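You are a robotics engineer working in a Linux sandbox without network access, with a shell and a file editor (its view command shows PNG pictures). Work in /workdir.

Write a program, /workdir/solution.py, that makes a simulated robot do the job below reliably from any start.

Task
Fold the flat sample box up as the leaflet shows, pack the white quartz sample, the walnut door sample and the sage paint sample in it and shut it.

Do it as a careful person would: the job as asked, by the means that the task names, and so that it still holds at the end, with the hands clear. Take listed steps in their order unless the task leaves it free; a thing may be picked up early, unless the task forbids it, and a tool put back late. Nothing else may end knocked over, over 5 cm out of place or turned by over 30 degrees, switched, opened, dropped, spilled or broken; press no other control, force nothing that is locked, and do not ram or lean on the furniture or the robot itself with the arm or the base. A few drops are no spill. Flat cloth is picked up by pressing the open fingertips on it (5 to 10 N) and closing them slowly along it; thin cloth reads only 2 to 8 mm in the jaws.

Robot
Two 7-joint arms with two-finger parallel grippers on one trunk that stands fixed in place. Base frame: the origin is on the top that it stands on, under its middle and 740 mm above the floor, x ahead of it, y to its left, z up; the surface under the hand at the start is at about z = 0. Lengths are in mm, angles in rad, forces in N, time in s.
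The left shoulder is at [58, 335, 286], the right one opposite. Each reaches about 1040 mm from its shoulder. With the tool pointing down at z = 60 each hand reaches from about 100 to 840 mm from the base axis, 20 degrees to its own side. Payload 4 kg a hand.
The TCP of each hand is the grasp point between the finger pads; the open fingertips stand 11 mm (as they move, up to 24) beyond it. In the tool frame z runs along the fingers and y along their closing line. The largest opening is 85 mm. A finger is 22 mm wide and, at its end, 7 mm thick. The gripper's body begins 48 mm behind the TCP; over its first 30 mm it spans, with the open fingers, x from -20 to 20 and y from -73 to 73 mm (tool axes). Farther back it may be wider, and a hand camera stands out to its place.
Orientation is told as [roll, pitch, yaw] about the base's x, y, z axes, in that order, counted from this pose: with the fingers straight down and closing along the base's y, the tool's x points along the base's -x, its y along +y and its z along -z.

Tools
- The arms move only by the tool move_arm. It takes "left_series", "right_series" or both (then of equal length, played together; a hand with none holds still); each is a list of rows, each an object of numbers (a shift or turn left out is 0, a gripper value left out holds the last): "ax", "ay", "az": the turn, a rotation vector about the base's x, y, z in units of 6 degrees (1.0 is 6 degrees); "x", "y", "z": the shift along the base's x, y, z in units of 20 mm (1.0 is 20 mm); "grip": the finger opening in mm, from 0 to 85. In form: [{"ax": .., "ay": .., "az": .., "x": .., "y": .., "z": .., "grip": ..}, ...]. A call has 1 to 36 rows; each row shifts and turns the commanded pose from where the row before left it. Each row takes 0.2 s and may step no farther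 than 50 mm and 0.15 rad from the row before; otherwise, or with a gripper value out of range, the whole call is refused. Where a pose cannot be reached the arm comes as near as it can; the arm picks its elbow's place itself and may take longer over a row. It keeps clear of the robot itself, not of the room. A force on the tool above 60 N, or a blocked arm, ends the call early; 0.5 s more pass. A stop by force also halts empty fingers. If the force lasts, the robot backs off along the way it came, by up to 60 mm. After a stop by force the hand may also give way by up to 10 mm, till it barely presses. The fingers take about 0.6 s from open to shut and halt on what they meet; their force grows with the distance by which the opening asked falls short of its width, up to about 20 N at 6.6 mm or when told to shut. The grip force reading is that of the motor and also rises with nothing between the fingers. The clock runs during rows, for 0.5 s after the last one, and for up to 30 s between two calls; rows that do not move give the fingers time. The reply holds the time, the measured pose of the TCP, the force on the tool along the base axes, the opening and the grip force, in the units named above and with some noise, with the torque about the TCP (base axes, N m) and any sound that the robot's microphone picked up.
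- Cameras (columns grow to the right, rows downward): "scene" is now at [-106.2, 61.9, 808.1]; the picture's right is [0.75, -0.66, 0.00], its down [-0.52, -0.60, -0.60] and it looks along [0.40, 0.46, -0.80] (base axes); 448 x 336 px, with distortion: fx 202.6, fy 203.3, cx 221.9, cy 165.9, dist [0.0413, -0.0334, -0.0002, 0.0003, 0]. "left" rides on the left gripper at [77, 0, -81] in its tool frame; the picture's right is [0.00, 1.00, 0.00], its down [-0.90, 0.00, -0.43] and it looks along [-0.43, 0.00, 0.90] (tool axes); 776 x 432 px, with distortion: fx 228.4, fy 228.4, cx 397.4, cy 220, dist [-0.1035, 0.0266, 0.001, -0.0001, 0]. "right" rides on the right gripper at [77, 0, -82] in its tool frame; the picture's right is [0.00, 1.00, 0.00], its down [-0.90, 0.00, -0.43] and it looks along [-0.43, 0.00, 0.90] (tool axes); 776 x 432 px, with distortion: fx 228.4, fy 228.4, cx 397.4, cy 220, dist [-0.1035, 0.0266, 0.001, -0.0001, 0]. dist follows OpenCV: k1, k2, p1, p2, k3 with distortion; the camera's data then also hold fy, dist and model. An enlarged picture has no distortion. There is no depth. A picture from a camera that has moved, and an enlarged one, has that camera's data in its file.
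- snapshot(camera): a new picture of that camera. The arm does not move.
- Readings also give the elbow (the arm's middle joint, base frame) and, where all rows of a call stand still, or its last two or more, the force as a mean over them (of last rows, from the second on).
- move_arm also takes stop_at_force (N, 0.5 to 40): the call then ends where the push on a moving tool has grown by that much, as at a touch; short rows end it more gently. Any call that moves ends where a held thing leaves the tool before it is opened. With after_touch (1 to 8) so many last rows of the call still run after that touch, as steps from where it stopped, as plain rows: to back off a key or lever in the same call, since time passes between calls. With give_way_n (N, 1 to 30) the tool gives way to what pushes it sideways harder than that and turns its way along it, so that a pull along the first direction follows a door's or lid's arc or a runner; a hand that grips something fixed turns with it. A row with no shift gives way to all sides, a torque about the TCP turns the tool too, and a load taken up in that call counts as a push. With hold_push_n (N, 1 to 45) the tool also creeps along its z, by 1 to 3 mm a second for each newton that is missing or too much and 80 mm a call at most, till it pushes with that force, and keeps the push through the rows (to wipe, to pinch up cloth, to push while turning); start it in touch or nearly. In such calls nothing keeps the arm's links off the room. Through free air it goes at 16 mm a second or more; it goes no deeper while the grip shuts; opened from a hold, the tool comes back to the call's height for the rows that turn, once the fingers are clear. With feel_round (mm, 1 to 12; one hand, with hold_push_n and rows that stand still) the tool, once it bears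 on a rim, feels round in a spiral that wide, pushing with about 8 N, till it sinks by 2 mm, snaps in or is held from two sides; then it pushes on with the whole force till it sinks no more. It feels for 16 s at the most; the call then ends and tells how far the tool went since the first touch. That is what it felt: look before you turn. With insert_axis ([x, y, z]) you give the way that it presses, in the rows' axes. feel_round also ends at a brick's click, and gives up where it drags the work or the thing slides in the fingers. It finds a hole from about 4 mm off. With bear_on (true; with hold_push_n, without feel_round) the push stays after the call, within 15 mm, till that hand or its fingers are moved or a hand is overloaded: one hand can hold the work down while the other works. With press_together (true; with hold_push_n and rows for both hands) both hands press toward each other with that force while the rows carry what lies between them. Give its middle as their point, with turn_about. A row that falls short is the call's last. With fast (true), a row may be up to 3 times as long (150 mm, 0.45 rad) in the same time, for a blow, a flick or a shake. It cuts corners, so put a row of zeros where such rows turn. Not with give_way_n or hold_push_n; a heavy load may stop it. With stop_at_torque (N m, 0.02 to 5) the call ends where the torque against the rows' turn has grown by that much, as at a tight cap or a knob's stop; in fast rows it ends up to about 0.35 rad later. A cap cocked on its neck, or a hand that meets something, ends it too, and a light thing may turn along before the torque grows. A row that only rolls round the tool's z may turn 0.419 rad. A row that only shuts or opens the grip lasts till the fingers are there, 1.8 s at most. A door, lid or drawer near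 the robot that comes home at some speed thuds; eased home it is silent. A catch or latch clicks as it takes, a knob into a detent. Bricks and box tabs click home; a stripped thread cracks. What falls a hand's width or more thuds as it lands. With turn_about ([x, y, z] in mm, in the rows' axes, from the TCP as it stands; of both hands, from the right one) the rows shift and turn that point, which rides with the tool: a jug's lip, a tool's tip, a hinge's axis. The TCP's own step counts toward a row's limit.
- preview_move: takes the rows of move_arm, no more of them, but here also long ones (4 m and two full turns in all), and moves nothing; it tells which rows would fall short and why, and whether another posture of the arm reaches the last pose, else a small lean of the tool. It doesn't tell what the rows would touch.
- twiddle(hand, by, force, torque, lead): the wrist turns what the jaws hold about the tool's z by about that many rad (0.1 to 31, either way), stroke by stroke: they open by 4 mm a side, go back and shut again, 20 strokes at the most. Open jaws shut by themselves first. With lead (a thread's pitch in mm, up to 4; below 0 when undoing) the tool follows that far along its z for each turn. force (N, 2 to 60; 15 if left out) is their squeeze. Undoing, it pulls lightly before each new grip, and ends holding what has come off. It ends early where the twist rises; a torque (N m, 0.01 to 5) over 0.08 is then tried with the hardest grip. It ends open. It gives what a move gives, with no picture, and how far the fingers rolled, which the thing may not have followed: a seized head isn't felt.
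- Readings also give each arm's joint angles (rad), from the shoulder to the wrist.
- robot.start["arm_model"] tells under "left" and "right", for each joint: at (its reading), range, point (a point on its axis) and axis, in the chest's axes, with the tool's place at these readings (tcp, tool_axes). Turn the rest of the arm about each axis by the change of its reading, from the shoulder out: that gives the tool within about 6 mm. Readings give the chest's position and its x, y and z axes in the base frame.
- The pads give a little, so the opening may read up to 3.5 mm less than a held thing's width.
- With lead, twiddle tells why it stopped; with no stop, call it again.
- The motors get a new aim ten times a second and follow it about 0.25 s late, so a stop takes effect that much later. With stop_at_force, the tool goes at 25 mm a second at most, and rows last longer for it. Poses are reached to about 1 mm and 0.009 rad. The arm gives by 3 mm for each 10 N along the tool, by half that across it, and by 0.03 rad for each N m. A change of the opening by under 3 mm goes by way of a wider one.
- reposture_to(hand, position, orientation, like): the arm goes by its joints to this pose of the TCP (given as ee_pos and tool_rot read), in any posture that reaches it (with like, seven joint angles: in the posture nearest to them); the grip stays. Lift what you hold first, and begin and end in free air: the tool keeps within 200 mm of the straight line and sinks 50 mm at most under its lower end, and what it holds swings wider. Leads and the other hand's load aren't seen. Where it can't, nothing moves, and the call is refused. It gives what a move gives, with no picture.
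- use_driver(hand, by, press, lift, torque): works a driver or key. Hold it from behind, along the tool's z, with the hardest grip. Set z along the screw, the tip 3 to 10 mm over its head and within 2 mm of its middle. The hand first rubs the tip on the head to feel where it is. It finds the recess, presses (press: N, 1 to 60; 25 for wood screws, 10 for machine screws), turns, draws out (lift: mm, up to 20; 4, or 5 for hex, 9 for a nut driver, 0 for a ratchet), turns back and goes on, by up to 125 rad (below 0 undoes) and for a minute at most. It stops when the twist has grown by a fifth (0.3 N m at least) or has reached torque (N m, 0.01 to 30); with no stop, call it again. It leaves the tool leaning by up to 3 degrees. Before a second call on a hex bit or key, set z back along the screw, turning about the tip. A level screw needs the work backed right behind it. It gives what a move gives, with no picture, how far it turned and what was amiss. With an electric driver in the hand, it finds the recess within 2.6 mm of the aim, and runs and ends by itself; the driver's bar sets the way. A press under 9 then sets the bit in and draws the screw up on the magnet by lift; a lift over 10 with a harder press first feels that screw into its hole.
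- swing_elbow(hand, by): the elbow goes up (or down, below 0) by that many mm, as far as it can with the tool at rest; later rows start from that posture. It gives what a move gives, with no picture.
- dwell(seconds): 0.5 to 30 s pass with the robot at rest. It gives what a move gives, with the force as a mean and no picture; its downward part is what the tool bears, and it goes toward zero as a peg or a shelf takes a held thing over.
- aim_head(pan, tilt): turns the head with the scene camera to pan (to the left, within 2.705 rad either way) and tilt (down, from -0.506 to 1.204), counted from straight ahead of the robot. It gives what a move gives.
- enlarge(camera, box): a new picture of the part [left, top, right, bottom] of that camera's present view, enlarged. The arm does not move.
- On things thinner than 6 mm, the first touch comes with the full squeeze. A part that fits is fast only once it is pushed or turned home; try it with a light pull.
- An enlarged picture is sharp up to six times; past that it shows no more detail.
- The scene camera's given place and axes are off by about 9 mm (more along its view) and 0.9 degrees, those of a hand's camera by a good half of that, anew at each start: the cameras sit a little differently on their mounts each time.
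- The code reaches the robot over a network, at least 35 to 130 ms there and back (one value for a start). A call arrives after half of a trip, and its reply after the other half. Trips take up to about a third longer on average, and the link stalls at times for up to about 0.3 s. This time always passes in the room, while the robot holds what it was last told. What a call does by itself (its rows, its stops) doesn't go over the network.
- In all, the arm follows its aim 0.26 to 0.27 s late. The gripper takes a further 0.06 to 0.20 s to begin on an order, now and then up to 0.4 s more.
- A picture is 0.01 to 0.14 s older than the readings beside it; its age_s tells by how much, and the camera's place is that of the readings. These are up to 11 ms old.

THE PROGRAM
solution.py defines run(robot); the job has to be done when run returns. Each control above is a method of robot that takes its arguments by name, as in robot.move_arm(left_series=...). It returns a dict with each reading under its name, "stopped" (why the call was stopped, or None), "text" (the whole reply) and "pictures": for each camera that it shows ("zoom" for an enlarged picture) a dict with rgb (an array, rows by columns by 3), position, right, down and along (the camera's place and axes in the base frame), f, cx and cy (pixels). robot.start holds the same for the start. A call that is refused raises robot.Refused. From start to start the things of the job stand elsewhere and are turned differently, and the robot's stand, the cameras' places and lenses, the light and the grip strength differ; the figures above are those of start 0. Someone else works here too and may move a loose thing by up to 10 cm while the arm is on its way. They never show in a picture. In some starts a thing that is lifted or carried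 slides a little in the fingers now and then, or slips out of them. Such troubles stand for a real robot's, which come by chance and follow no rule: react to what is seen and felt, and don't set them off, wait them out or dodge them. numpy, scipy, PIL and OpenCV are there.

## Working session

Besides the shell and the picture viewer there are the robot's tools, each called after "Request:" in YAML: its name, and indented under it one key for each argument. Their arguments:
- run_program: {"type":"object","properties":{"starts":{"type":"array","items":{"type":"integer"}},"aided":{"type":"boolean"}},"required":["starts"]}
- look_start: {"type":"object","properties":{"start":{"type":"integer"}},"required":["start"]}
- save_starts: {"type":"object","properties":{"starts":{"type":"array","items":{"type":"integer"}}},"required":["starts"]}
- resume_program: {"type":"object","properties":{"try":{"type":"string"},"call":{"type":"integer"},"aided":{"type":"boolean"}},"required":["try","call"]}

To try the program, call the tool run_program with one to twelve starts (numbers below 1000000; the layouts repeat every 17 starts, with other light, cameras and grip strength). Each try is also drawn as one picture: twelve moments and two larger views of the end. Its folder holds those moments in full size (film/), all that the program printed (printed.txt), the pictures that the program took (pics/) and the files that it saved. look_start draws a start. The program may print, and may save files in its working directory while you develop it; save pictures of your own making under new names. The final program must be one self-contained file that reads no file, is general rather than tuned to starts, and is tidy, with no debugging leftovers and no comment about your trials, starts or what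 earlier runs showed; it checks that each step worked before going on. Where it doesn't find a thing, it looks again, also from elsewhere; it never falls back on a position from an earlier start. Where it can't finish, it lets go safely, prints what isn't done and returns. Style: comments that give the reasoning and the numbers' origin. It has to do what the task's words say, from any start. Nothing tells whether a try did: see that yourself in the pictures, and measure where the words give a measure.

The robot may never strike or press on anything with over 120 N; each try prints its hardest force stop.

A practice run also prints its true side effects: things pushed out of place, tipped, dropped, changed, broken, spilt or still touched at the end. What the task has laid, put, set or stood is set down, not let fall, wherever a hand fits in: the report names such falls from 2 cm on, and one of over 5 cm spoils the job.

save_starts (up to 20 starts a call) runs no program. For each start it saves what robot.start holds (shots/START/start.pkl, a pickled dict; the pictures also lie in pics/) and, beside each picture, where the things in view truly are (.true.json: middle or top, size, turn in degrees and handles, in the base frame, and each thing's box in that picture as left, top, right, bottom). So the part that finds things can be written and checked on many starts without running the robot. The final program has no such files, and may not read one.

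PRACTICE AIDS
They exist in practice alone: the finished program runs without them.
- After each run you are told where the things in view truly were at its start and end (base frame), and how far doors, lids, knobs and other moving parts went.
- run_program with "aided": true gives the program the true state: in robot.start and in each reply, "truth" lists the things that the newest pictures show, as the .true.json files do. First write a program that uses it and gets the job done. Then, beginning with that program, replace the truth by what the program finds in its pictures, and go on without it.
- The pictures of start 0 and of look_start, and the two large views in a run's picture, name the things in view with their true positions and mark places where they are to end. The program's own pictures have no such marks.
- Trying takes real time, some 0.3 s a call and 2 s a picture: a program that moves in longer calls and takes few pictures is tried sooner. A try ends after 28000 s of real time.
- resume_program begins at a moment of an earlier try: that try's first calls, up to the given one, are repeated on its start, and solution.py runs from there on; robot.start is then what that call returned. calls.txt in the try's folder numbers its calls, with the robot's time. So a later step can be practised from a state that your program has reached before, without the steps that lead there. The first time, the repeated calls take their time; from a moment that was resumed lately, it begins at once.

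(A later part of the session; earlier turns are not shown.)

```bash
cd /workdir; ls; wc -l dev/src/*.py; cat dev/src/65_crew.py
```

```text
__pycache__
dev
log.txt
pics
runs
shots
solution.py
start0
tmp
   116 dev/src/10_geometry.py
   160 dev/src/20_arm.py
   111 dev/src/30_box.py
   413 dev/src/40_plan.py
   481 dev/src/45_strokes.py
   214 dev/src/50_motion.py
   368 dev/src/55_view.py
   299 dev/src/60_eyes.py
   744 dev/src/65_crew.py
   376 dev/src/70_job.py
  3282 total


# --------------------------------------------------------------------------- the two hands at work

OVER_LEAFLET = 330.0  # a TCP this high clears the leaflet, whose top is at 265 mm


class Crew:
    """Brings the hands to their places at the box, and the box and the samples to theirs."""

    def __init__(self, robot):
        self.hands = Hands(robot)
        self.arms = self.hands.arms
        self.seen = Eyes(self.hands)
        self.rng = np.random.default_rng(0)
        self.holder = None  # the hand that holds the box
        self.carrier = None  # the hand that holds a sample
        self.missing = set()  # samples that are not where they were last seen
        self.sought = set()  # those that have been looked for during the present step

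    # ---- getting into place

    def box_solids(self):
        return raised_solids(self.seen.angles).moved(*placed(self.seen.place))

    def obstacles(self, but=None):
        return self.seen.room.solids + self.seen.sample_solids(but)

    def around(self, hand):
        """Everything that this arm has to pass, the other arm too."""
        other = OTHER[hand]
        return (self.obstacles() + self.box_solids()
                + arm_solids(self.arms[other], self.hands.joints(other), self.hands.grip[other]))

    def in_room(self, poses):
        """Poses of the box's frame in the robot's."""
        turned, shift = placed(self.seen.place)
        return poses[0] @ turned.T + shift, turned @ poses[1], poses[2]

    def posture_for(self, hand, poses, swivel, around):
        """A posture from which the arm, left to itself, goes through the poses; and its spheres."""
        arm = self.arms[hand]
        starts = arm.postures(poses[0][0], poses[1][0], swivel)
        P, R, opening = densify(*poses, 20.0, 0.1)
        paths, kept = arm.follow(starts, P, R)
        room = posture_room(arm, paths, opening, around, working=True).min(1)
        spare = np.minimum(arm.joint_room(paths).min(1), arm.joint_room(starts))
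        good = np.flatnonzero(kept.all(1) & (room > MARGIN / 2) & (spare > JOINT_MARGIN))
        if not len(good):
            return None
        best = min(good, key=lambda i: np.abs(starts[i] - self.hands.joints(hand)).max())
        return starts[best], arm.spheres(paths[best], opening)

    def let_go(self):
        """Takes the holding hand off the box."""
        if self.holder:
            hand, self.holder = self.holder, None
            self.hands.aim[hand] = self.hands.pose(hand)
            # The arm's sideways strain is taken off first, or it would drag the box along.
            at = self.hands.aim[hand][0] + self.hands.give(hand) @ (self.hands.force(hand) * [1, 1, 0]) * [1, 1, 0]
            self.hands.must_move(hand, at + np.outer([6, 55], UP))
            self.note("let go", hand)
            self.hands.must_move(hand, at + HOVER * UP)

    def rest_postures(self, hand):
        """Postures with the elbow high and the hand hanging, turned to all sides."""
        signs, roll = self.arms[hand].signs, self.hands.joints(hand)[6]
        return np.array([np.r_[np.array([a, lift, 0, bend, 0, wrist]) * signs[:6], np.clip(roll, -2.6, 2.6)]
                         for a in np.radians(range(-165, 166, 15))
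                         for lift, bend, wrist in ((0, 1.5, 1.4), (-0.35, 1.75, 1.5), (-0.2, 1.0, 1.85))])

    def make_way(self, hand, swept):
        """Moves an idle arm out of the spheres that the other one is going to sweep."""
        arm, now = self.arms[hand], self.hands.joints(hand)
        rests = np.vstack([now, self.rest_postures(hand)])
        swept = swept.reshape(1, -1, 3)
        gaps = gap_between(arm.spheres(rests, self.hands.grip[hand]), RADII, swept,
                           np.tile(RADII, swept.shape[1] // len(RADII)))[:, 0]
        if gaps[0] > 2 * ARM_GAP:
            return
        room = posture_room(arm, rests, self.hands.grip[hand], self.around(hand))
        cost = np.abs(rests - now).max(1) - np.minimum(gaps, 200) / 200 - np.minimum(room, 60) / 60
        for i in np.argsort(cost):
            if i and gaps[i] > 3 * ARM_GAP and room[i] > 2 * MARGIN:
                if self.hands.travel(hand, rests[i], self.around(hand), self.rng):
                    return
        raise NoRoute(f"the {hand} arm finds no place to wait in")

    def keep_off(self, hand, points):
        """Moves an idle arm away if the box is going to pass through these points near it."""
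        balls = self.arms[hand].spheres(self.hands.joints(hand), self.hands.grip[hand])
        points = points.reshape(1, -1, 3)
        if gap_between(balls[None], RADII, points, np.zeros(points.shape[1]))[0, 0] < 2 * MARGIN:
            self.make_way(hand, np.concatenate([balls[None]] * 2))

    def go_to(self, hand, posture, opening, load=0.0):
        """Travels there; if the other arm is idle and bars the way, it steps aside first."""
        other, arm = OTHER[hand], self.arms[hand]
        for way in (posture, joint_line(self.hands.joints(hand), posture)):
            if self.holder != other:
                self.make_way(other, arm.spheres(way, opening or self.hands.grip[hand]))
            if self.hands.travel(hand, posture, self.around(hand), self.rng, opening, load):
                return
        raise NoRoute(f"the {hand} arm finds no route")

    def view_from_elsewhere(self, hand, points, earlier, distances=(300, 370, 440)):
        """Takes a hand to where its camera sees most of these points, and from another side than
        the earlier views did; gives its picture, or None."""
        lens, around = self.seen.lens(hand), self.around(hand)
        ways = sight_ways(lens, points.mean(0), distances)
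        still = self.obstacles() + self.box_solids()
        numbers, swivels, scores, _ = ways.rate(self.arms[hand], np.zeros(3),
                                                around if self.holder else still, Solids(), 2.5 * MARGIN)
        R = ways.R[numbers, 0]
        lenses = ways.P[numbers, 0] + R @ lens
        rays = points - lenses[:, None]
        x, y, z = np.moveaxis(rays @ R, -1, 0)
        passed = lenses[:, None, None] + rays[:, :, None] * np.linspace(0.2, 0.85, 12)[:, None]
        shown = ((np.abs(y) < 1.2 * z) & (x < 0.25 * z) & (x > -0.85 * z)
                 & (around.distance(passed).min(-1) > 0))
        worth = scores + 60 * shown.mean(1) - np.linalg.norm(lenses - self.hands.pose(hand)[0], axis=1) / 40
        for view in earlier:
            turned = 1 - R[:, :, 1] @ view.axes[:, 0]
            worth -= 25 * np.exp(-turned) + 25 * np.exp(-np.linalg.norm(lenses - view.origin, axis=1) / 120)
        for i in np.argsort(-worth)[:8]:
            found = self.posture_for(hand, ways.path(numbers[i], np.zeros(3)), swivels[i], still)
            if found:
                try:
                    self.go_to(hand, found[0], 85.0)
                    return self.seen.view(hand)
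                except NoRoute:
                    continue
        return None

    def survey(self):
        """Finds the leaflet, the table, the blank and the samples, and the cameras' mounts.

        The head's pictures show things to some 20 mm, which is enough to move the hands about.
        """
        seen = self.seen
        far = [seen.view(camera, self.hands.robot.start) for camera in CAMERAS]
        far += seen.head_views((-0.9, 0.9, 0.0))
        seen.find_leaflet(far)
        seen.find_room(far, 20.0)
        seen.find_blank(far)
        seen.find_room(far, 20.0)
        self.trace("first", seen.leaflet.place, seen.place, seen.room.edges[:, 2])
        for hand in HANDS:
            self.hands.shift(hand, max(OVER_LEAFLET - self.hands.pose(hand)[0][2], 0) * UP, step=25.0)
        taken, close = [], []
        for hand in HANDS * 8:
            view = self.view_from_elsewhere(hand, on_places(box_points({}, 120.0), seen.place),
                                            [v for v in taken if v.camera == hand])
            if view is None:
                continue
            taken.append(view)
            before = seen.place.copy()
            if not seen.seek_box([view]):
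                self.trace("lost")
                seen.find_blank([view, *seen.head_views((-0.9, 0.9, 0.0))])
                continue
            self.trace("close", seen.place)
            close = (close if misplacement(seen.place, before) < 28 else []) + [view]
            if all(sum(v.camera == h for v in close) >= 3 for h in HANDS):
                if seen.calibrate(close, [v for v in far if v.camera == "scene"]):
                    break
                self.trace("disagree", [seen.box.borne_out([view]) for view in close])
                close = close[2:]
        else:
            raise Trouble("the flat box is not to be found")
        self.trace("leaflet", seen.follow_leaflet(far + taken), seen.leaflet.place)
        seen.find_room(far + taken, 0.0)
        for name in BERTHS:
            if not self.find_sample(name, taken, far[-3:]):
                raise Trouble(f"the {name} is not to be found")
            self.trace(name, seen.samples[name], len(taken))

    def view_of(self, points, earlier, distances=(300, 370, 440)):
        """A new picture of these points, by whichever free hand can get one; or None."""
        for hand in sorted(HANDS, key=lambda h: np.linalg.norm(self.hands.pose(h)[0] - points.mean(0))):
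            view = hand != self.holder and self.view_from_elsewhere(hand, points, earlier, distances)
            if view:
                return view
        return None

    def find_sample(self, name, near, far):
        """Looks for a sample, from ever new places, till a near picture shows it; False if none
        does. The pictures that it takes are added to `near`."""
        seen, tried = self.seen, []
        last = [seen.loose[name]] if name in seen.loose else []
        for _ in range(10):
            if near and seen.follow_sample(name, near):
                return True
            seen.prepare(near + far, name)
            for spot in [*last, *seen.likely_spots(name, near + far), *seen.least_seen(near + far)]:
                target = spot * [1, 1, 0] + 20 * UP
                if all(np.linalg.norm(target - other) > 90 for other in tried):
                    tried.append(target)
                    view = self.view_of(target + rectangle(50, 50), near[-1:], (260, 330, 400))
                    if view:
                        near.append(view)
                        break
        return False

    def find_missing(self):
        """Finds the samples that have gone from their places. One that is not seen anywhere else
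        may only have been hidden, and is looked for again when a hand gets to its place."""
        while self.missing:
            self.let_go()
            name = self.missing.pop()
            self.sought.add(name)
            self.trace("missing", name, self.find_sample(name, [], list(self.seen.head_views((-0.9, 0.9, 0.0)))))

    def find_box(self, worked=()):
        """Looks for the box from above, and measures all its folds anew."""
        seen, views = self.seen, []
        folds = [*worked, *all_outcomes(seen.angles, [name for options in worked for name in options[0]])]
        self.let_go()
        for hand in HANDS:
            self.hands.shift(hand, max(OVER_LEAFLET - self.hands.pose(hand)[0][2], 0) * UP, step=25.0)
        for _ in range(6):
            view = self.view_of(on_places(box_points(seen.angles, 120.0), seen.place), views)
            views = views[-1:] + [view] * bool(view)
            if view and seen.seek_box(views):
                try:
                    if seen.follow_box(views, folds) or len(views) > 1:
                        return
                except Moved:
                    continue
        raise Trouble("the box is not to be found")

    def look(self, hand, worked=()):
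        """Follows the box in the hands' pictures, this hand's first, if any. Hinges that a stroke has
        turned are looked at from elsewhere too, till there is no doubt about them."""
        seen, views = self.seen, []
        moving = [name for options in worked for name in options[0]]
        for camera in ((hand, OTHER[hand]) if hand else (None,)) + (None, None) * bool(worked):
            view = seen.view(camera) if camera else self.view_of(
                on_places(box_points(seen.angles, 40.0, moving), seen.place), views, (240, 300, 370))
            if view is None:
                break
            views.append(view)
            try:
                sure = seen.follow_box(views, worked)
            except Moved:
                self.trace("contradicted", seen.debug[2])
                self.find_box(worked)
                break
            if sure:
                break
        self.missing.update(name for view in views[:1] for name in set(seen.loose) - self.sought
                            if seen.is_gone(name, view))
        self.trace("look", len(views))

    def look_at_box(self, hand):
        """The last look before a hand goes down to the box."""
        before, pose = self.seen.place.copy(), self.hands.pose(hand)[0]
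        self.look(hand)
        if misplacement(self.seen.place, before) > 20 or np.linalg.norm(self.hands.pose(hand)[0] - pose) > 5:
            raise Moved("the box has been moved")
        if self.missing:
            raise Moved("a sample has been moved")

    def join(self, ways, rated, least=-np.inf):
        """Brings the free hand to the start of one of its rated ways, while the holding hand
        stays where it is; tells which way, or None."""
        hand, place = OTHER[self.holder], self.seen.place
        holding = self.arms[self.holder].spheres(self.hands.joints(self.holder),
                                                 self.hands.grip[self.holder])[None]
        numbers, swivels, scores, balls = rated
        if not len(numbers):
            return None
        gaps = gap_between(balls.reshape(len(balls), -1, 3), np.tile(RADII, balls.shape[1]),
                           holding, RADII)[:, 0]
        order = np.argsort(-scores - np.minimum(gaps, 40) / 2)
        for i in order[((gaps > ARM_GAP / 2) & (scores > least))[order]][:10]:
            found = self.posture_for(hand, ways.path(numbers[i], place), swivels[i], self.obstacles())
            if (found and gap_between(found[1], RADII, holding, RADII).min() > ARM_GAP / 2
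                    and self.hands.travel(hand, found[0], self.around(hand), self.rng,
                                          ways.opening[numbers[i], 0])):
                return numbers[i]
        return None

    def hold_suits(self, step):
        """Whether the holding hand can stay where it is for this step."""
< truncated lines 308-495 >
...    found.append((worth, hand, ways, numbers[i], starts[i], q[i, :passed[i] + 4]))
        return max(found, key=lambda grip: grip[0])[1:] if found else None

    def grip_wall(self, hand, poses):
        P, R, opening = poses
        self.hands.must_move(hand, P[0], R[0], opening[0], step=20.0)
        self.come_down(hand, P[1])
        self.hands.must_move(hand, P[2], R[2], 0)
        self.hands.wait(hand, 3)
        self.note("gripped", hand)
        if self.hands.width(hand) < 0.8:
            raise Trouble("the jaws missed the wall")

    def leave_wall(self, hand):
        self.hands.set_grip(hand, 40)
        self.hands.must_move(hand, self.hands.aim[hand][0] + (HOVER - 20) * UP, step=25.0)

    def slide(self, path, points):
        """Takes the box along as much of the path as one grip allows; tells how many places."""
        grip = self.plan_grip(path)
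        if not grip:
            raise Trouble("no hand can take the box by a wall")
        hand, ways, way, posture, q = grip
        path = path[:len(q) - 3]
        self.make_way(OTHER[hand], self.arms[hand].spheres(q[::2], 48.0))
        self.keep_off(OTHER[hand], on_places(points, path[::3]))
        self.go_to(hand, posture, ways.opening[way, 0])
        self.look_at_box(hand)
        self.grip_wall(hand, ways.path(way, self.seen.place))
        turned, shift = placed(path)
        P, R = turned @ ways.P[way, -1] + shift, turned @ ways.R[way, -1]
        self.hands.must_move(hand, P, R, 0)
        self.note("slid", hand)
        self.seen.box.place = path[-1]
        self.leave_wall(hand)
        self.look(hand, [options for side in SIDES if self.seen.angles.get(side + " side", 0) > 102
                         for options in outcomes("crease", side + " side", self.seen.angles)])
        if misplacement(self.seen.place, path[-1]) > 20:
            raise Moved("the box has slipped in the jaws")
        return len(path) - 1

    # ---- carrying samples

    def clear(self, points, place):
        """Carries aside the samples that lie near these points, which the box is going to pass:
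        if there is room for that, well away from its coming place."""
        points = points.reshape(-1, 3)

        def liking(spots):
            return (np.minimum(spatial.cKDTree(points[:, :2]).query(spots[:, :2])[0], 160)
                    + np.minimum(np.linalg.norm(spots[:, :2] - place[:2], axis=1), 520) / 2)

        for name, spot in list(self.seen.loose.items()):
            if Solids([sample_solid(spot)]).distance(points * [1, 1, 0]).min() < 22:
                self.relocate(name, liking, points)

    def bring_near(self, name, hand):
        """Puts a sample where this hand takes it with ease: at half an arm's length, in the open."""
        def liking(spots):
            span = np.linalg.norm((spots - self.arms[hand].shoulder)[:, :2], axis=1)
            room = self.seen.room.solids.distance(spots + 150 * UP)
            moved = np.linalg.norm((spots - self.seen.loose[name])[:, :2], axis=1)
            return np.minimum(room, 150) - np.clip(np.abs(span - 450) - 60, 0, None) * 2 + np.minimum(moved, 60)

        self.relocate(name, liking)

    def relocate(self, name, liking, points=np.zeros((0, 3))):
        """Carries a sample to a well-liked free spot of the table, off the box and these points."""
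        room, here, spots = self.seen.room, self.seen.loose[name], Lanes.SPOTS
        points = np.vstack([points, on_places(box_points(self.seen.angles), self.seen.place)])
        apart = spatial.cKDTree(points[:, :2]).query(spots[:, :2])[0]
        # A sample reaches 55 mm from its middle, and the open jaws do about as far.
        spare = np.min([room.on_table(spots) - 45, room.solids.distance(spots + 10 * UP) - 70,
                        self.seen.sample_solids(name).distance(spots) - 60, apart - 62], 0)
        spare[spatial.Delaunay(points[:, :2]).find_simplex(spots[:, :2]) >= 0] = -1
        goals = []
        for hand in self.takers(name):
            worth = liking(spots) - self.lanes(name, hand).costs / 8 + 6 * np.minimum(spare, 22)
            span = np.linalg.norm((spots - self.arms[hand].shoulder)[:, :2], axis=1)
            left = np.flatnonzero((spare > 0) & (span > 280) & (span < 690))
            while len(left):
                best = left[np.argmax(worth[left])]
                goals.append((worth[best], hand, spots[best, :2]))
                left = left[np.linalg.norm(spots[left] - spots[best], axis=1) > 70]
        goals = sorted(goals, key=lambda goal: -goal[0])[:16]
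        for low, (_, hand, spot), turned in itertools.product((True, False), goals, (0, 90)):
            if self.carry(name, hand, np.array([*spot, here[2] + turned]), 0.0, low):
                return
        raise OutOfReach(f"there is no other place for the {name}")

    def lanes(self, name, hand):
        return Lanes(self.seen.room, self.box_solids(), self.arms[hand], self.seen.loose[name])

    def in_box(self, spot):
        return np.abs(inside(self.seen.place, spot)[:2]).max() < FLOOR_Y

    def opening_for(self, name, spot):
        """The jaws pass a sample by 12 mm a side, or by 4.5 mm where room is scarce."""
        flanks = on_places(rectangle(TIP_HALF[0], SAMPLE_HALF[1]) + SAMPLE_HALF[2] * UP, spot)
        room = (self.seen.sample_solids(name) + self.box_solids()).distance(flanks).min()
        return 57.0 if room < 26 or self.in_box(spot) else 72.0

    def grasps(self, name, hand, spot, floor):
        """The ways for a hand to hold a sample on this spot: {(lean, flip): (score, swivel)}."""
        box = self.box_solids()
        ways = grasp_ways(spot, floor, self.opening_for(name, spot), self.seen.sample_solids(name) + box)
        numbers, swivels, scores, _ = ways.rate(self.arms[hand], np.zeros(3), self.seen.room.solids,
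                                                box, MARGIN)
        return {ways.choices[n]: (score, swivel)
                for n, swivel, score in reversed(list(zip(numbers, swivels, scores)))}

    def takers(self, name):
        """The hands that can take a sample up, the better one first."""
        found = {hand: self.grasps(name, hand, self.seen.loose[name], self.seen.heights[name]) for hand in HANDS}
        return sorted((hand for hand in HANDS if found[hand]),
                      key=lambda hand: max(found[hand].values()), reverse=True)

    def carry_line(self, name, goal, lane, grasp):
        """Places and heights of a sample on its way: low, but over whatever lies between."""
        start, box = self.seen.loose[name], self.box_solids()
        gone = np.r_[0, np.cumsum(np.linalg.norm(np.diff(lane, axis=0), axis=1) + 0.1)]
        t = np.linspace(0, 1, int(np.hypot(gone[-1], 2 * (goal - start)[2]) / 15) + 3)
        line = np.column_stack([*(np.interp(t, gone / gone[-1], c) for c in lane.T),
                                start[2] + t * (goal - start)[2]])
        body = on_places(np.array(list(itertools.product((-52, -26, 0, 26, 52), (-36, 0, 36), (0, 25)))), line)
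        balls = hand_spheres(*grasp_poses(line, np.zeros(len(line)), *grasp), 56.0)
        around, levels = self.obstacles(name) + box, np.r_[16, 34, OVER_WALLS + np.arange(0, 160, 20)]
        free = np.array([(around.distance(body + z * UP).min(1) > 11)
                         & ((box.distance(balls + z * UP) - HAND_RADII)[:, FINGER_SPHERES:].min(1) > -5)
                         for z in levels])
        if not free[-1].all() or self.seen.room.on_table(line).min() < 30:
            return None
        return line, ndimage.maximum_filter1d(levels[(~np.minimum.accumulate(free[::-1])).sum(0)], 5)

    def plan_carry(self, name, hand, goal, floor, low):
        """A grasp that suits both ends, the goal's turn for it, the postures and the way between.

        A low way, from which a sample that slips does not fall far, follows a lane. Else the arm
        travels as it does empty.
        """
        arm, room = self.arms[hand], self.seen.room.solids
        start, lying_on = self.seen.loose[name], self.seen.heights[name]
        least = start[2] + wrap(goal[2] - start[2], 180)
        takes, options = self.grasps(name, hand, start, lying_on), []
        for yaw in least, least - 180 * np.sign(least - start[2] + 1e-6):
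            end = np.array([*goal[:2], yaw])
            puts = self.grasps(name, hand, end, floor)
            options += [(takes[grasp][0] + puts[grasp][0] - abs(yaw - start[2]) / 20, grasp, end,
                         takes[grasp][1], puts[grasp][1]) for grasp in takes if grasp in puts]
        options = sorted(options, key=lambda option: -option[0])[:8]
        if not low:
            for _, grasp, end, *swivels in options:
                found = [self.posture_for(hand, (*grasp_poses([spot] * 2, [HIGH, z], *grasp), [56.0] * 2),
                                          swivel, room)
                         for spot, z, swivel in zip((start, end), (lying_on, floor), swivels)]
                if all(found):
                    return grasp, end, found[0][0], np.vstack([f[1] for f in found]), found[1][0]
            return None
        routes = []
        for lane in self.lanes(name, hand).lines_to(goal) if options else ():
            for score, grasp, end, swivel, _ in options:
                route = self.carry_line(name, end, lane, grasp)
                if route:
                    risk = np.clip(route[1] - OVER_WALLS, 0, None).sum() / 20 + len(route[1]) / 3
                    routes.append((score - risk, grasp, end, swivel, route))
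        for _, grasp, end, swivel, (line, heights) in sorted(routes, key=lambda route: -route[0]):
            P, R = grasp_poses([start, start, *line, end, end],
                               [HOVER, lying_on, *heights, floor, HOVER], *grasp)
            if (arm.elbow(P, R, swivel)[2].min() > MARGIN
                    and (room.distance(hand_spheres(P, R, 56.0)) - HAND_RADII).min() > MARGIN):
                found = self.posture_for(hand, (P, R, 56.0), swivel, room)
                if found:
                    return grasp, end, *found, (line, heights)
        return None

    def carry(self, name, hand, goal, floor, low):
        """Takes a sample to `goal` on a floor of that height; False if this hand cannot."""
        plan = self.plan_carry(name, hand, goal, floor, low)
        if not plan:
            return False
        grasp, end, posture, swept, between = plan
        hands, seen = self.hands, self.seen
        self.let_go()
        self.make_way(OTHER[hand], swept[::2])
        self.go_to(hand, posture, self.opening_for(name, seen.loose[name]))
        spot = self.take_up(name, hand, grasp)
        try:
            if low:
                line, heights = between
                hands.must_move(hand, *grasp_poses([spot, *line[1:]], heights, *grasp), step=18.0)
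            else:
                hands.must_move(hand, *grasp_poses([spot], [HIGH], *grasp), step=25.0)
                seen.loose[name] = end
                try:
                    self.go_to(hand, between, None, load=60.0)
                except NoRoute:
                    self.set_down(name, hand, grasp, spot, seen.heights[name])
                    return False
            self.set_down(name, hand, grasp, end, floor)
        except Trouble:
            seen.loose[name] = np.r_[hands.pose(hand)[0][:2], end[2]]
            seen.heights[name] = CARD * self.in_box(seen.loose[name])
            raise
        return True

    def take_up(self, name, hand, grasp):
        """Shuts the jaws on a sample, and tells where it lay. As it may be moved at the last
        moment, the hand looks at it once more from just above its top."""
        hands, seen = self.hands, self.seen
        for first in (True, False):
            before = seen.loose[name]
            if not seen.follow_sample(name, [seen.view(hand)]) and first:
                self.missing.add(name)
                raise Moved(f"the {name} is not where it was")
            spot = seen.loose[name]
            self.trace("sample", first, spot - before)
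            if misplacement(spot, before) > 12:
                raise Moved(f"the {name} has been moved")
            (P,), (R,) = grasp_poses([spot], [seen.heights[name] + 26], *grasp)
            hands.must_move(hand, P, R, step=18.0)
        self.missing.add(name)  # till it is set down
        self.come_down(hand, P - 26 * UP)
        hands.set_grip(hand, 0)
        self.note("grasped", hand)
        if not self.holds_sample(hand):
            raise Moved(f"the jaws did not shut on the {name}")
        self.carrier = hand
        return spot

    def holds_sample(self, hand):
        return abs(self.hands.width(hand) - (2 * SAMPLE_HALF[1] - 1)) < 4

    def set_down(self, name, hand, grasp, spot, floor):
        """Lowers a sample till it stands on the floor, lets go, and looks where it lies.

        Room is scarce in the box. So the hand first looks at the box and at the sample, which may
        have slid in the jaws; and if it then comes down on an edge, it tries a little farther on.
        """
        hands, seen = self.hands, self.seen
        held, berth = spot, inside(seen.place, spot)
        for nudge in (0, 3, 6) if floor else (0,):
            if floor:
                hands.must_move(hand, *grasp_poses([held], [OVER_WALLS], *grasp), step=18.0)
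                seen.loose[name], seen.heights[name] = held, OVER_WALLS
                view = seen.view(hand)
                seen.follow_box([view])
                seen.follow_sample(name, [view])
                slid = inside(held, seen.loose[name]) * EX
                self.trace("in hand", inside(held, seen.loose[name]))
                spot = outside(seen.place, berth + nudge * np.array([1, np.sign(round(berth[1] / 20)), 0]))
                held = outside(spot, -slid)
                hands.must_move(hand, *grasp_poses([held], [OVER_WALLS], *grasp), step=18.0)
            (P,), (R,) = grasp_poses([held], [floor], *grasp)
            why = hands.move(hand, P - 10 * UP, R, step=5.0, stop_at_force=4.0)
            self.note("down", hand)
            if not self.holds_sample(hand) or why and "left the tool" in why:
                raise Moved(f"the {name} has slipped out of the jaws")
            if not why:
                seen.room.cut_off(spot, seen.place)
                raise Trouble(f"there is nothing under the {name}")
            if hands.pose(hand)[0][2] < P[2] + 13:
                break
        else:
            raise Trouble(f"the {name} does not get down to its place")
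        seen.loose[name], seen.heights[name] = spot, floor
        hands.set_grip(hand, self.opening_for(name, spot))
        self.carrier = None
        hands.must_move(hand, P + HOVER * UP, step=25.0)
        view = seen.view(hand)
        if seen.follow_sample(name, [view]) or not seen.is_gone(name, view):
            self.missing.discard(name)
        self.trace("laid", inside(spot, seen.loose[name]), name in self.missing)
```

```bash
cd /workdir; cat dev/src/70_job.py
```

```text
# --------------------------------------------------------------------------- the job

CREASE_FORCE = 25.0
SEAT_FORCE = 30.0
LIFT_ANGLE = 50.0  # lifted this far, a panel stays up by 20 degrees


class Job(Crew):
    def __init__(self, robot):
        super().__init__(robot)
        self.todo = list(STEPS)
        self.tried = []  # the ways in which the present step has been tried
        self.shunned = []  # places of the box in which it was out of reach

    def stroke(self, hand, poses, **options):
        """Moves through poses given in the box's frame."""
        self.hands.must_move(hand, *self.in_room(poses), **options)

    # ---- folding

    def lift_edge(self, name, hand, choice):
        """Gets a panel that lies flat off the table, by friction on its edge; tells how far it rose.

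        The fingertips find the table and then the edge, press toward the crease and rise. The
        arm bends by a centimetre under that push, so each move is set by the force that it feels.
        """
        hands, edge = self.hands, lifting_stroke(name, *choice)
        length, force, turned = panel_length(name), edge_force(name), placed(self.seen.place)[0]
        out = turned @ edge.out
        self.stroke(hand, edge.poses([(length + 18, HOVER), (length + 18, 12)]), step=30.0)
        if not hands.shift(hand, -18 * UP, step=3.0, stop_at_force=3.0):
            raise Trouble("the fingertips did not find the table")
        hands.shift(hand, -7 * out, step=9.0)
        if not hands.shift(hand, -30 * out, step=3.0, stop_at_force=min(6.0, 0.7 * force)):
            return 0.0
        self.note("edge", hand)
        start = to = hands.pose(hand)[0]
        stride, wanted, risen, second = max(9.0, length / 11), -force * out + UP, 0.0, edge.opening
        for _ in range(16):
            aim = hands.aim[hand][0]
            by = to - hands.pose(hand)[0] + hands.give(hand) @ (wanted + hands.force(hand))
            hands.must_move(hand, [aim + by / 2] + [aim + by] * 3)
            self.note("lift", hand)
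            if second and (hands.pose(hand)[0] - start)[2] > 12:
                start, second = start + self.change_fingers(hand, edge, choice[1]), False
                force *= 0.7
                self.note("changed", hand)
            at, felt = hands.pose(hand)[0], hands.force(hand)
            height, inward = (at - start)[2], (start - at) @ out
            if height < 4 and inward > 12 or hands.force(self.holder)[2] < 10:
                raise Trouble("the box slides away under the holding hand")
            angle = np.arcsin(np.clip(height / length, 0, 0.9))
            radial = np.cos(angle) * out + np.sin(angle) * UP
            push = felt @ radial
            if height > 4 and (push < min(2, force / 4) or inward > 0.5 * length):
                break
            risen = np.degrees(angle)
            if risen > LIFT_ANGLE:
                break
            ahead = angle + (stride if height > 4 else 4 if push > 0.75 * force else 0) / length
            to = at + length * (np.cos(ahead) * out + np.sin(ahead) * UP - radial)
            wanted = -force * radial + (push * radial - felt if height > 4 else 2 * UP)
        hands.must_move(hand, [at + 3 * radial, start + 16 * out + (height + 4) * UP], step=12.0)
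        self.note("released", hand)
        return risen

    def change_fingers(self, hand, edge, lean):
        """Passes a lifted edge from the finger in front to the other; tells how the TCP shifted.

        The first finger has only its corner on the edge, which slips off as the long flap bows.
        The second is put a centimetre lower before it comes forward, so its side takes the edge.
        """
        turned, sign = placed(self.seen.place)[0], int(np.sign(lean))
        P, R = [self.hands.aim[hand][0]], [self.hands.aim[hand][1]]
        first, second = edge.corners[::sign] @ edge.R
        for corner, swing in ((first, turn(turned @ turn(UP, STRIDE_YAW * sign) @ edge.out, lean)),
                              (first, turn(UP, -STRIDE_YAW * sign)), (second, turn(UP, -3 * sign))):
            P.append(P[-1] + (np.eye(3) - swing) @ R[-1] @ corner)
            R.append(swing @ R[-1])
        self.hands.must_move(hand, P[1:] + P[-1:] * 2, np.array(R[1:] + R[-1:] * 2), angle=0.05)
        return P[-1] - P[0]

    def fold_flat_panel(self, name, hand, choice):
        edge = EdgeStroke(name, *choice)
        length = panel_length(name)
        points = push_points(length, DEEPEST[kind_of(name)])
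        # Leaning against the push to come, the holding hand adds its friction to the table's.
        self.hold_down(0.22 * self.hands.force(self.holder)[2] * placed(self.seen.place)[0] @ edge.out)
        # From 35 degrees a panel springs back to 14, and from there on it can be pushed up.
        if (self.seen.angles.get(name, 0) < 14
                and not any(self.lift_edge(name, hand, choice) > 35 + 9 * (name in ROLL) for _ in range(2))):
            raise Trouble("its edge slips off the fingertips")
        self.stroke(hand, edge.poses([(points[0][0], 12), points[0]]), step=15.0)
        self.stroke(hand, edge.poses(points), step=7.0)
        self.note("deepest", hand)
        if name == "lid flap":
            self.hands.wait(hand, 24)
            self.note("creased", hand)
        elif name not in ROLL:
            self.hands.bear_down(hand, CREASE_FORCE, 24)
            self.note("creased", hand)
        x, z = points[-1]
        self.stroke(hand, edge.poses([(x + 12, z + 30), (x + 30, HOVER + 30)] if x < 0 else
                                     [(length, z - 15), (length + 10, HOVER + 10)]), step=20.0)

    def fold_ear(self, name, hand, choice):
        angles = self.seen.angles
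        sweep = np.linspace(angles.get(name, 0) - 22, DEEPEST["ear"], 14)
        P, R, opening = ear_path(name, angles, sweep, *choice)
        self.stroke(hand, (P[:2], R[:2], opening[:2]), step=20.0)
        self.stroke(hand, (P[2:-1], R[2:-1], opening[2:-1]), step=12.0, stop_at_force=14.0)
        self.hands.wait(hand, 24)
        self.note("deepest", hand)
        P, R, opening = ear_path(name, angles, [120, 90], *choice)
        self.stroke(hand, (P[1:], R[1:], opening[1:]), step=20.0)

    def stand_side(self, name, hand, choice):
        """The jaws set a side square. Leaning out it lets its ears sag; leaning in it would scrape
        the inner wall that is to be rolled down between the sides."""
        self.grip_wall(hand, self.in_room(jaw_poses(name, grip_lines(name, self.seen.angles), *choice)))
        self.hands.wait(hand, 10)
        self.leave_wall(hand)

    def pinch_and_lift(self, hand, poses, back):
        """The jaws come down, shut, lift, wait for the crease to set, and leave by the last poses."""
        hands = self.hands
        P, R, opening = self.in_room(poses)
        hands.work(hand, P[:2], R[:2], opening[:2], step=20.0)
        hands.work(hand, P[2:3], R[2:3], opening[2:3])
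        hands.wait(hand, 2)
        self.note("pinched", hand)
        hands.work(hand, P[3:-back], R[3:-back], opening[3:-back], step=10.0)
        hands.wait(hand, 20)
        self.note("raised", hand)
        hands.work(hand, P[-back:], R[-back:], opening[-back:], step=14.0)

    def lift_lid(self, name, hand, choice):
        self.pinch_and_lift(hand, lift_path(*choice), 2)

    def roll_front(self, name, hand, choice):
        hands = self.hands
        P, R, opening = self.in_room(jaw_poses(name, roll_lines(self.seen.angles), *choice))
        hands.work(hand, P[:2], R[:2], opening[:2], step=20.0)
        hands.work(hand, P[2:-3], R[2:-3], opening[2:-3], step=8.0, angle=0.07)
        self.note("rolled", hand)
        for _ in range(3):
            hands.work(hand, P[-3:-2], R[-3:-2], opening[-3:-2], step=8.0, angle=0.07)
            hands.settle(hand, P[-3])
            self.note("settled", hand)
            hands.work(hand, P[-2:-1] + (hands.aim[hand][0] - P[-3]) * UP, R[-2:-1], opening[-2:-1], step=4.0)
            hands.set_grip(hand, 0)
            hands.wait(hand, 12)
            self.note("squeezed", hand)
            shut = hands.width(hand) < 13
            if shut and len(self.tried) > 1:
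                # The tabs have missed their slots before: a new, higher grip draws the wall down.
                for width, rise in (14, 16), (0, -16):
                    hands.set_grip(hand, width)
                    hands.shift(hand, rise * UP, step=4.0)
                self.note("drawn", hand)
            hands.set_grip(hand, 26)
            if shut:
                break
        hands.work(hand, P[-1:], R[-1:], opening[-1:], step=20.0)

    def seat_tabs(self, name, hand, choice):
        hands = self.hands
        P, R, _ = self.in_room(seat_path(*choice))
        hands.must_move(hand, [P[0], P[1] + 8 * UP], R[0], 0, step=20.0)
        hands.move(hand, P[1] - 3 * UP, step=3.0, stop_at_force=4.0)
        hands.bear_down(hand, SEAT_FORCE, 15)
        self.note("seated", hand)
        hands.must_move(hand, P[0], step=15.0)

    def stand_lid(self, name, hand, choice):
        edge = EdgeStroke(name, *choice)
        rise, back = upright_points(lid_slope(self.seen.angles))
        self.stroke(hand, edge.poses(rise[:2]), step=25.0)
        self.stroke(hand, edge.poses(rise[2:]), step=14.0)
        self.hands.wait(hand, 25)
        self.note("held", hand)
        self.stroke(hand, edge.poses(back), step=25.0)

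    def shut_lid(self, name, hand, choice):
        hands = self.hands

        def poses(lines):
            return self.in_room(jaw_poses("back wall", lines, *choice))

        lines = shut_lines(lid_slope(self.seen.angles))
        hands.work(hand, *poses(lines[:2]), step=25.0)
        for k in range(2, len(lines), 3):
            hands.work(hand, *poses(lines[k:k + 3]), step=14.0)
            self.note(f"lid {k}", hand)
            if np.linalg.norm(hands.force(hand)) > 8:
                raise Trouble("the lid is stuck")
        for slope, opening in ((TUCK_SLOPE, 65), (164, 59)):
            hands.work(hand, *poses([shut_line(slope, opening)] * 4))
            self.note(f"squeezed {opening}", hand)
            if not hands.glide(hand, *poses([shut_line(TUCKED_SLOPE, opening)]), step=2.5,
                               stop_at_force=5.0):
                break
        else:
            raise Trouble("its flap does not go in")
        self.note("lowered", hand)
        hands.glide(hand, *poses([shut_line(a, opening) for a in (175, SHUT_SLOPE)]), step=2.5,
                    stop_at_force=10.0)
        self.note("pressed", hand)
        hands.work(hand, *poses(home_lines(opening)[:2]), step=12.0)
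        hands.glide(hand, *poses(home_lines(opening)[2:]), step=2.5, stop_at_force=6.0)
        hands.wait(hand, 28)
        self.note("home", hand)
        hands.move(hand, hands.aim[hand][0] + np.outer([10, 90], UP), step=20.0)

    def pack(self, name):
        """Carries a sample to its berth; by way of a handier spot if no grasp suits both ends."""
        def packed():
            goal = outside(self.seen.place, BERTHS[name])
            return any(self.carry(name, hand, goal, CARD, low)
                       for low in (True, False) for hand in self.takers(name))

        if not packed() and not self.in_box(self.seen.loose[name]):
            scores = {hand: self.ease(pack_step(name, self.seen.angles, [hand])) for hand in HANDS}
            if max(scores.values()) < FAIR_SCORE:
                raise OutOfReach("no hand reaches into the box")
            self.bring_near(name, max(scores, key=scores.get))
            if name in self.missing:
                raise Moved(f"the {name} is not where it was put")
            if not packed():
                raise OutOfReach("no hand can take it to the box")
        self.tried.append(None)

    # ---- step by step

    def coming_steps(self, count):
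        """The next steps, each with the box as the one before leaves it."""
        angles, steps = self.seen.angles, []
        for kind, name in self.todo[:count]:
            steps.append(pack_step(name, angles, self.takers(name) or HANDS) if kind == "pack"
                         else make_step(kind, name, angles))
            angles = after(kind, name, angles)
        return steps

    def attempt(self):
        """Tries the next step once, and slides the box to a better place first if need be."""
        seen, (step,) = self.seen, self.coming_steps(1)
        stuck = any(misplacement(seen.place, place) < 25 for place in self.shunned)
        self.trace("score", self.ease(step))
        if stuck or self.todo[0][0] != "pack" and self.ease(step) < FAIR_SCORE - 8:
            if standing_walls(seen.angles):
                self.shift_box(self.coming_steps(9), self.shunned)
            else:  # either side may come first, and then gives a hold
                sides = [entry for entry in self.todo if entry[1].endswith("side") and entry[0] == "crease"]
                steps = [make_step(*entry, seen.angles) for entry in sides] or [step]
                if self.drag_blank(steps, self.shunned):
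                    self.todo[:2] = self.todo[1::-1]
            (step,) = self.coming_steps(1)
        kind, name = self.todo[0]
        if kind == "pack":
            return self.pack(name)
        # A way's last choice only turns the hand round; else what has failed is tried differently.
        step.work.cost += [8 * sum(way[:-1] == choice[:-1] for way in self.tried) for choice in step.work.choices]
        for _, _, way, *_ in step.pairs(self.arms, seen.place, seen.room.solids)[:1]:
            low = step.work.balls[way].reshape(-1, 3)
            self.clear(on_places(np.vstack([low[low[:, 2] < 45], step.points]), seen.place), seen.place)
        hand, choice = self.take_places(step)
        self.trace("way", hand, choice)
        self.tried.append(choice)
        {"crease": self.fold_flat_panel, "ear": self.fold_ear, "stand": self.stand_side,
         "roll": self.roll_front, "seat": self.seat_tabs, "lift": self.lift_lid,
         "upright": self.stand_lid, "shut": self.shut_lid}[kind](name, hand, choice)
        seen.box.angles = after(kind, name, seen.angles)
        if kind == "seat" and self.hands.clicks >= 2:  # locked, the tray is square
            seen.angles.update(dict.fromkeys(ROLL + EARS[::2] + [side + " side" for side in SIDES], 90))
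            self.look(hand)
        else:  # from just above the lid, a camera sees too little to tell whether it is shut
            self.look(None if kind == "shut" else hand, outcomes(kind, name, seen.angles))
        self.note("done", hand)

    def has_worked(self):
        """Whether the next step is done. The pictures give a fold to some 4 degrees, so one that
        more tries do not better may be that much less each time."""
        (kind, name), seen = self.todo[0], self.seen
        if not self.tried or name in self.missing:
            return False
        if kind != "pack":
            return shortfall(kind, name, seen.angles) < 4 * (len(self.tried) - 1) * (kind != "shut")
        spot = inside(seen.place, seen.loose[name])
        spot[2] = BERTHS[name][2] + wrap(spot[2] - BERTHS[name][2], 180)
        if misplacement(spot, BERTHS[name]) > 4 + 5 * len(self.tried):
            return False
        seen.packed[name] = spot
        del seen.loose[name]
        return True

    def finish_step(self):
        """Does the next step. After a mishap it looks what has come of it, and tries again."""
        self.tried, self.shunned, self.sought = [], [], set()
        patience, trouble = 4.0, None
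        while patience > 0:
            try:
                if trouble:
                    self.back_off()
                    if self.tried and self.todo[0][0] != "pack":
                        self.look(None if self.todo[0][0] == "shut" else HANDS[0],
                                  outcomes(*self.todo[0], self.seen.angles))
                self.find_missing()
                if trouble and self.has_worked():
                    return
                trouble = None
                self.attempt()
                if self.has_worked():
                    return
                self.trace("falls short")
                patience -= 1
            except Trouble as error:
                self.trace("TROUBLE", error)
                trouble = error
                patience -= 0.4 if isinstance(error, Moved) else 0.6 if isinstance(error, OutOfReach) else 1
                self.shunned += [self.seen.place.copy()] * isinstance(error, OutOfReach)
        raise trouble or Trouble("it does not stay as it should")

    def fold_and_pack(self):
        self.survey()
        rolls = 0
        while self.todo:
            self.trace("==", *self.todo[0])
            self.finish_step()
            kind, name = self.todo.pop(0)
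            rolls += kind == "roll"
            if kind == "seat" and self.hands.clicks < 2:
                if rolls < 3:
                    self.todo[:0] = [("roll", name), ("seat", name)]
                else:
                    print("The front wall's two tabs were not heard to click home.")

    def lower_load(self, hand):
        """Lowers a sample till it bears on something; where nothing is there, nearer to the box."""
        for _ in range(6):
            P = self.hands.pose(hand)[0]
            if self.hands.move(hand, P * [1, 1, 0] + 8 * UP, step=5.0, stop_at_force=4.0):
                return
            P[2] = 50
            self.hands.move(hand, [P, P + 70 * unit((self.seen.place - P) * [1, 1, 0])], step=15.0)

    def back_off(self):
        """The hands set down what they carry, open a little and rise clear of the box."""
        hands, lid_moves = self.hands, bool(self.todo) and self.todo[0][0] in ("upright", "shut")
        for hand in sorted(HANDS, key=lambda h: h == self.holder):
            hands.aim[hand] = hands.pose(hand)
            if hand == self.carrier and self.holds_sample(hand):
                self.lower_load(hand)
            if 1 < hands.width(hand) < 60:
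                hands.set_grip(hand, hands.width(hand) + 12)
            P, R = hands.pose(hand)
            rise = (LID_REACH + 50 if lid_moves and hand != self.holder else HOVER) - (P + TIP * R[:, 2])[2]
            if hand == self.holder:
                self.let_go()
            elif rise > 5:
                hands.move(hand, P + rise * UP, step=15.0)
        self.carrier = None


def run(robot):
    job = Job(robot)
    try:
        job.fold_and_pack()
        print("The box is folded, packed and shut.")
    except Trouble as trouble:
        print(f"Gave up: {trouble}. Not done: " + ", ".join(" ".join(step) for step in job.todo) + ".")
    try:
        job.back_off()
    except Trouble as trouble:
        print(f"The hands may not be clear of the box: {trouble}.")
```

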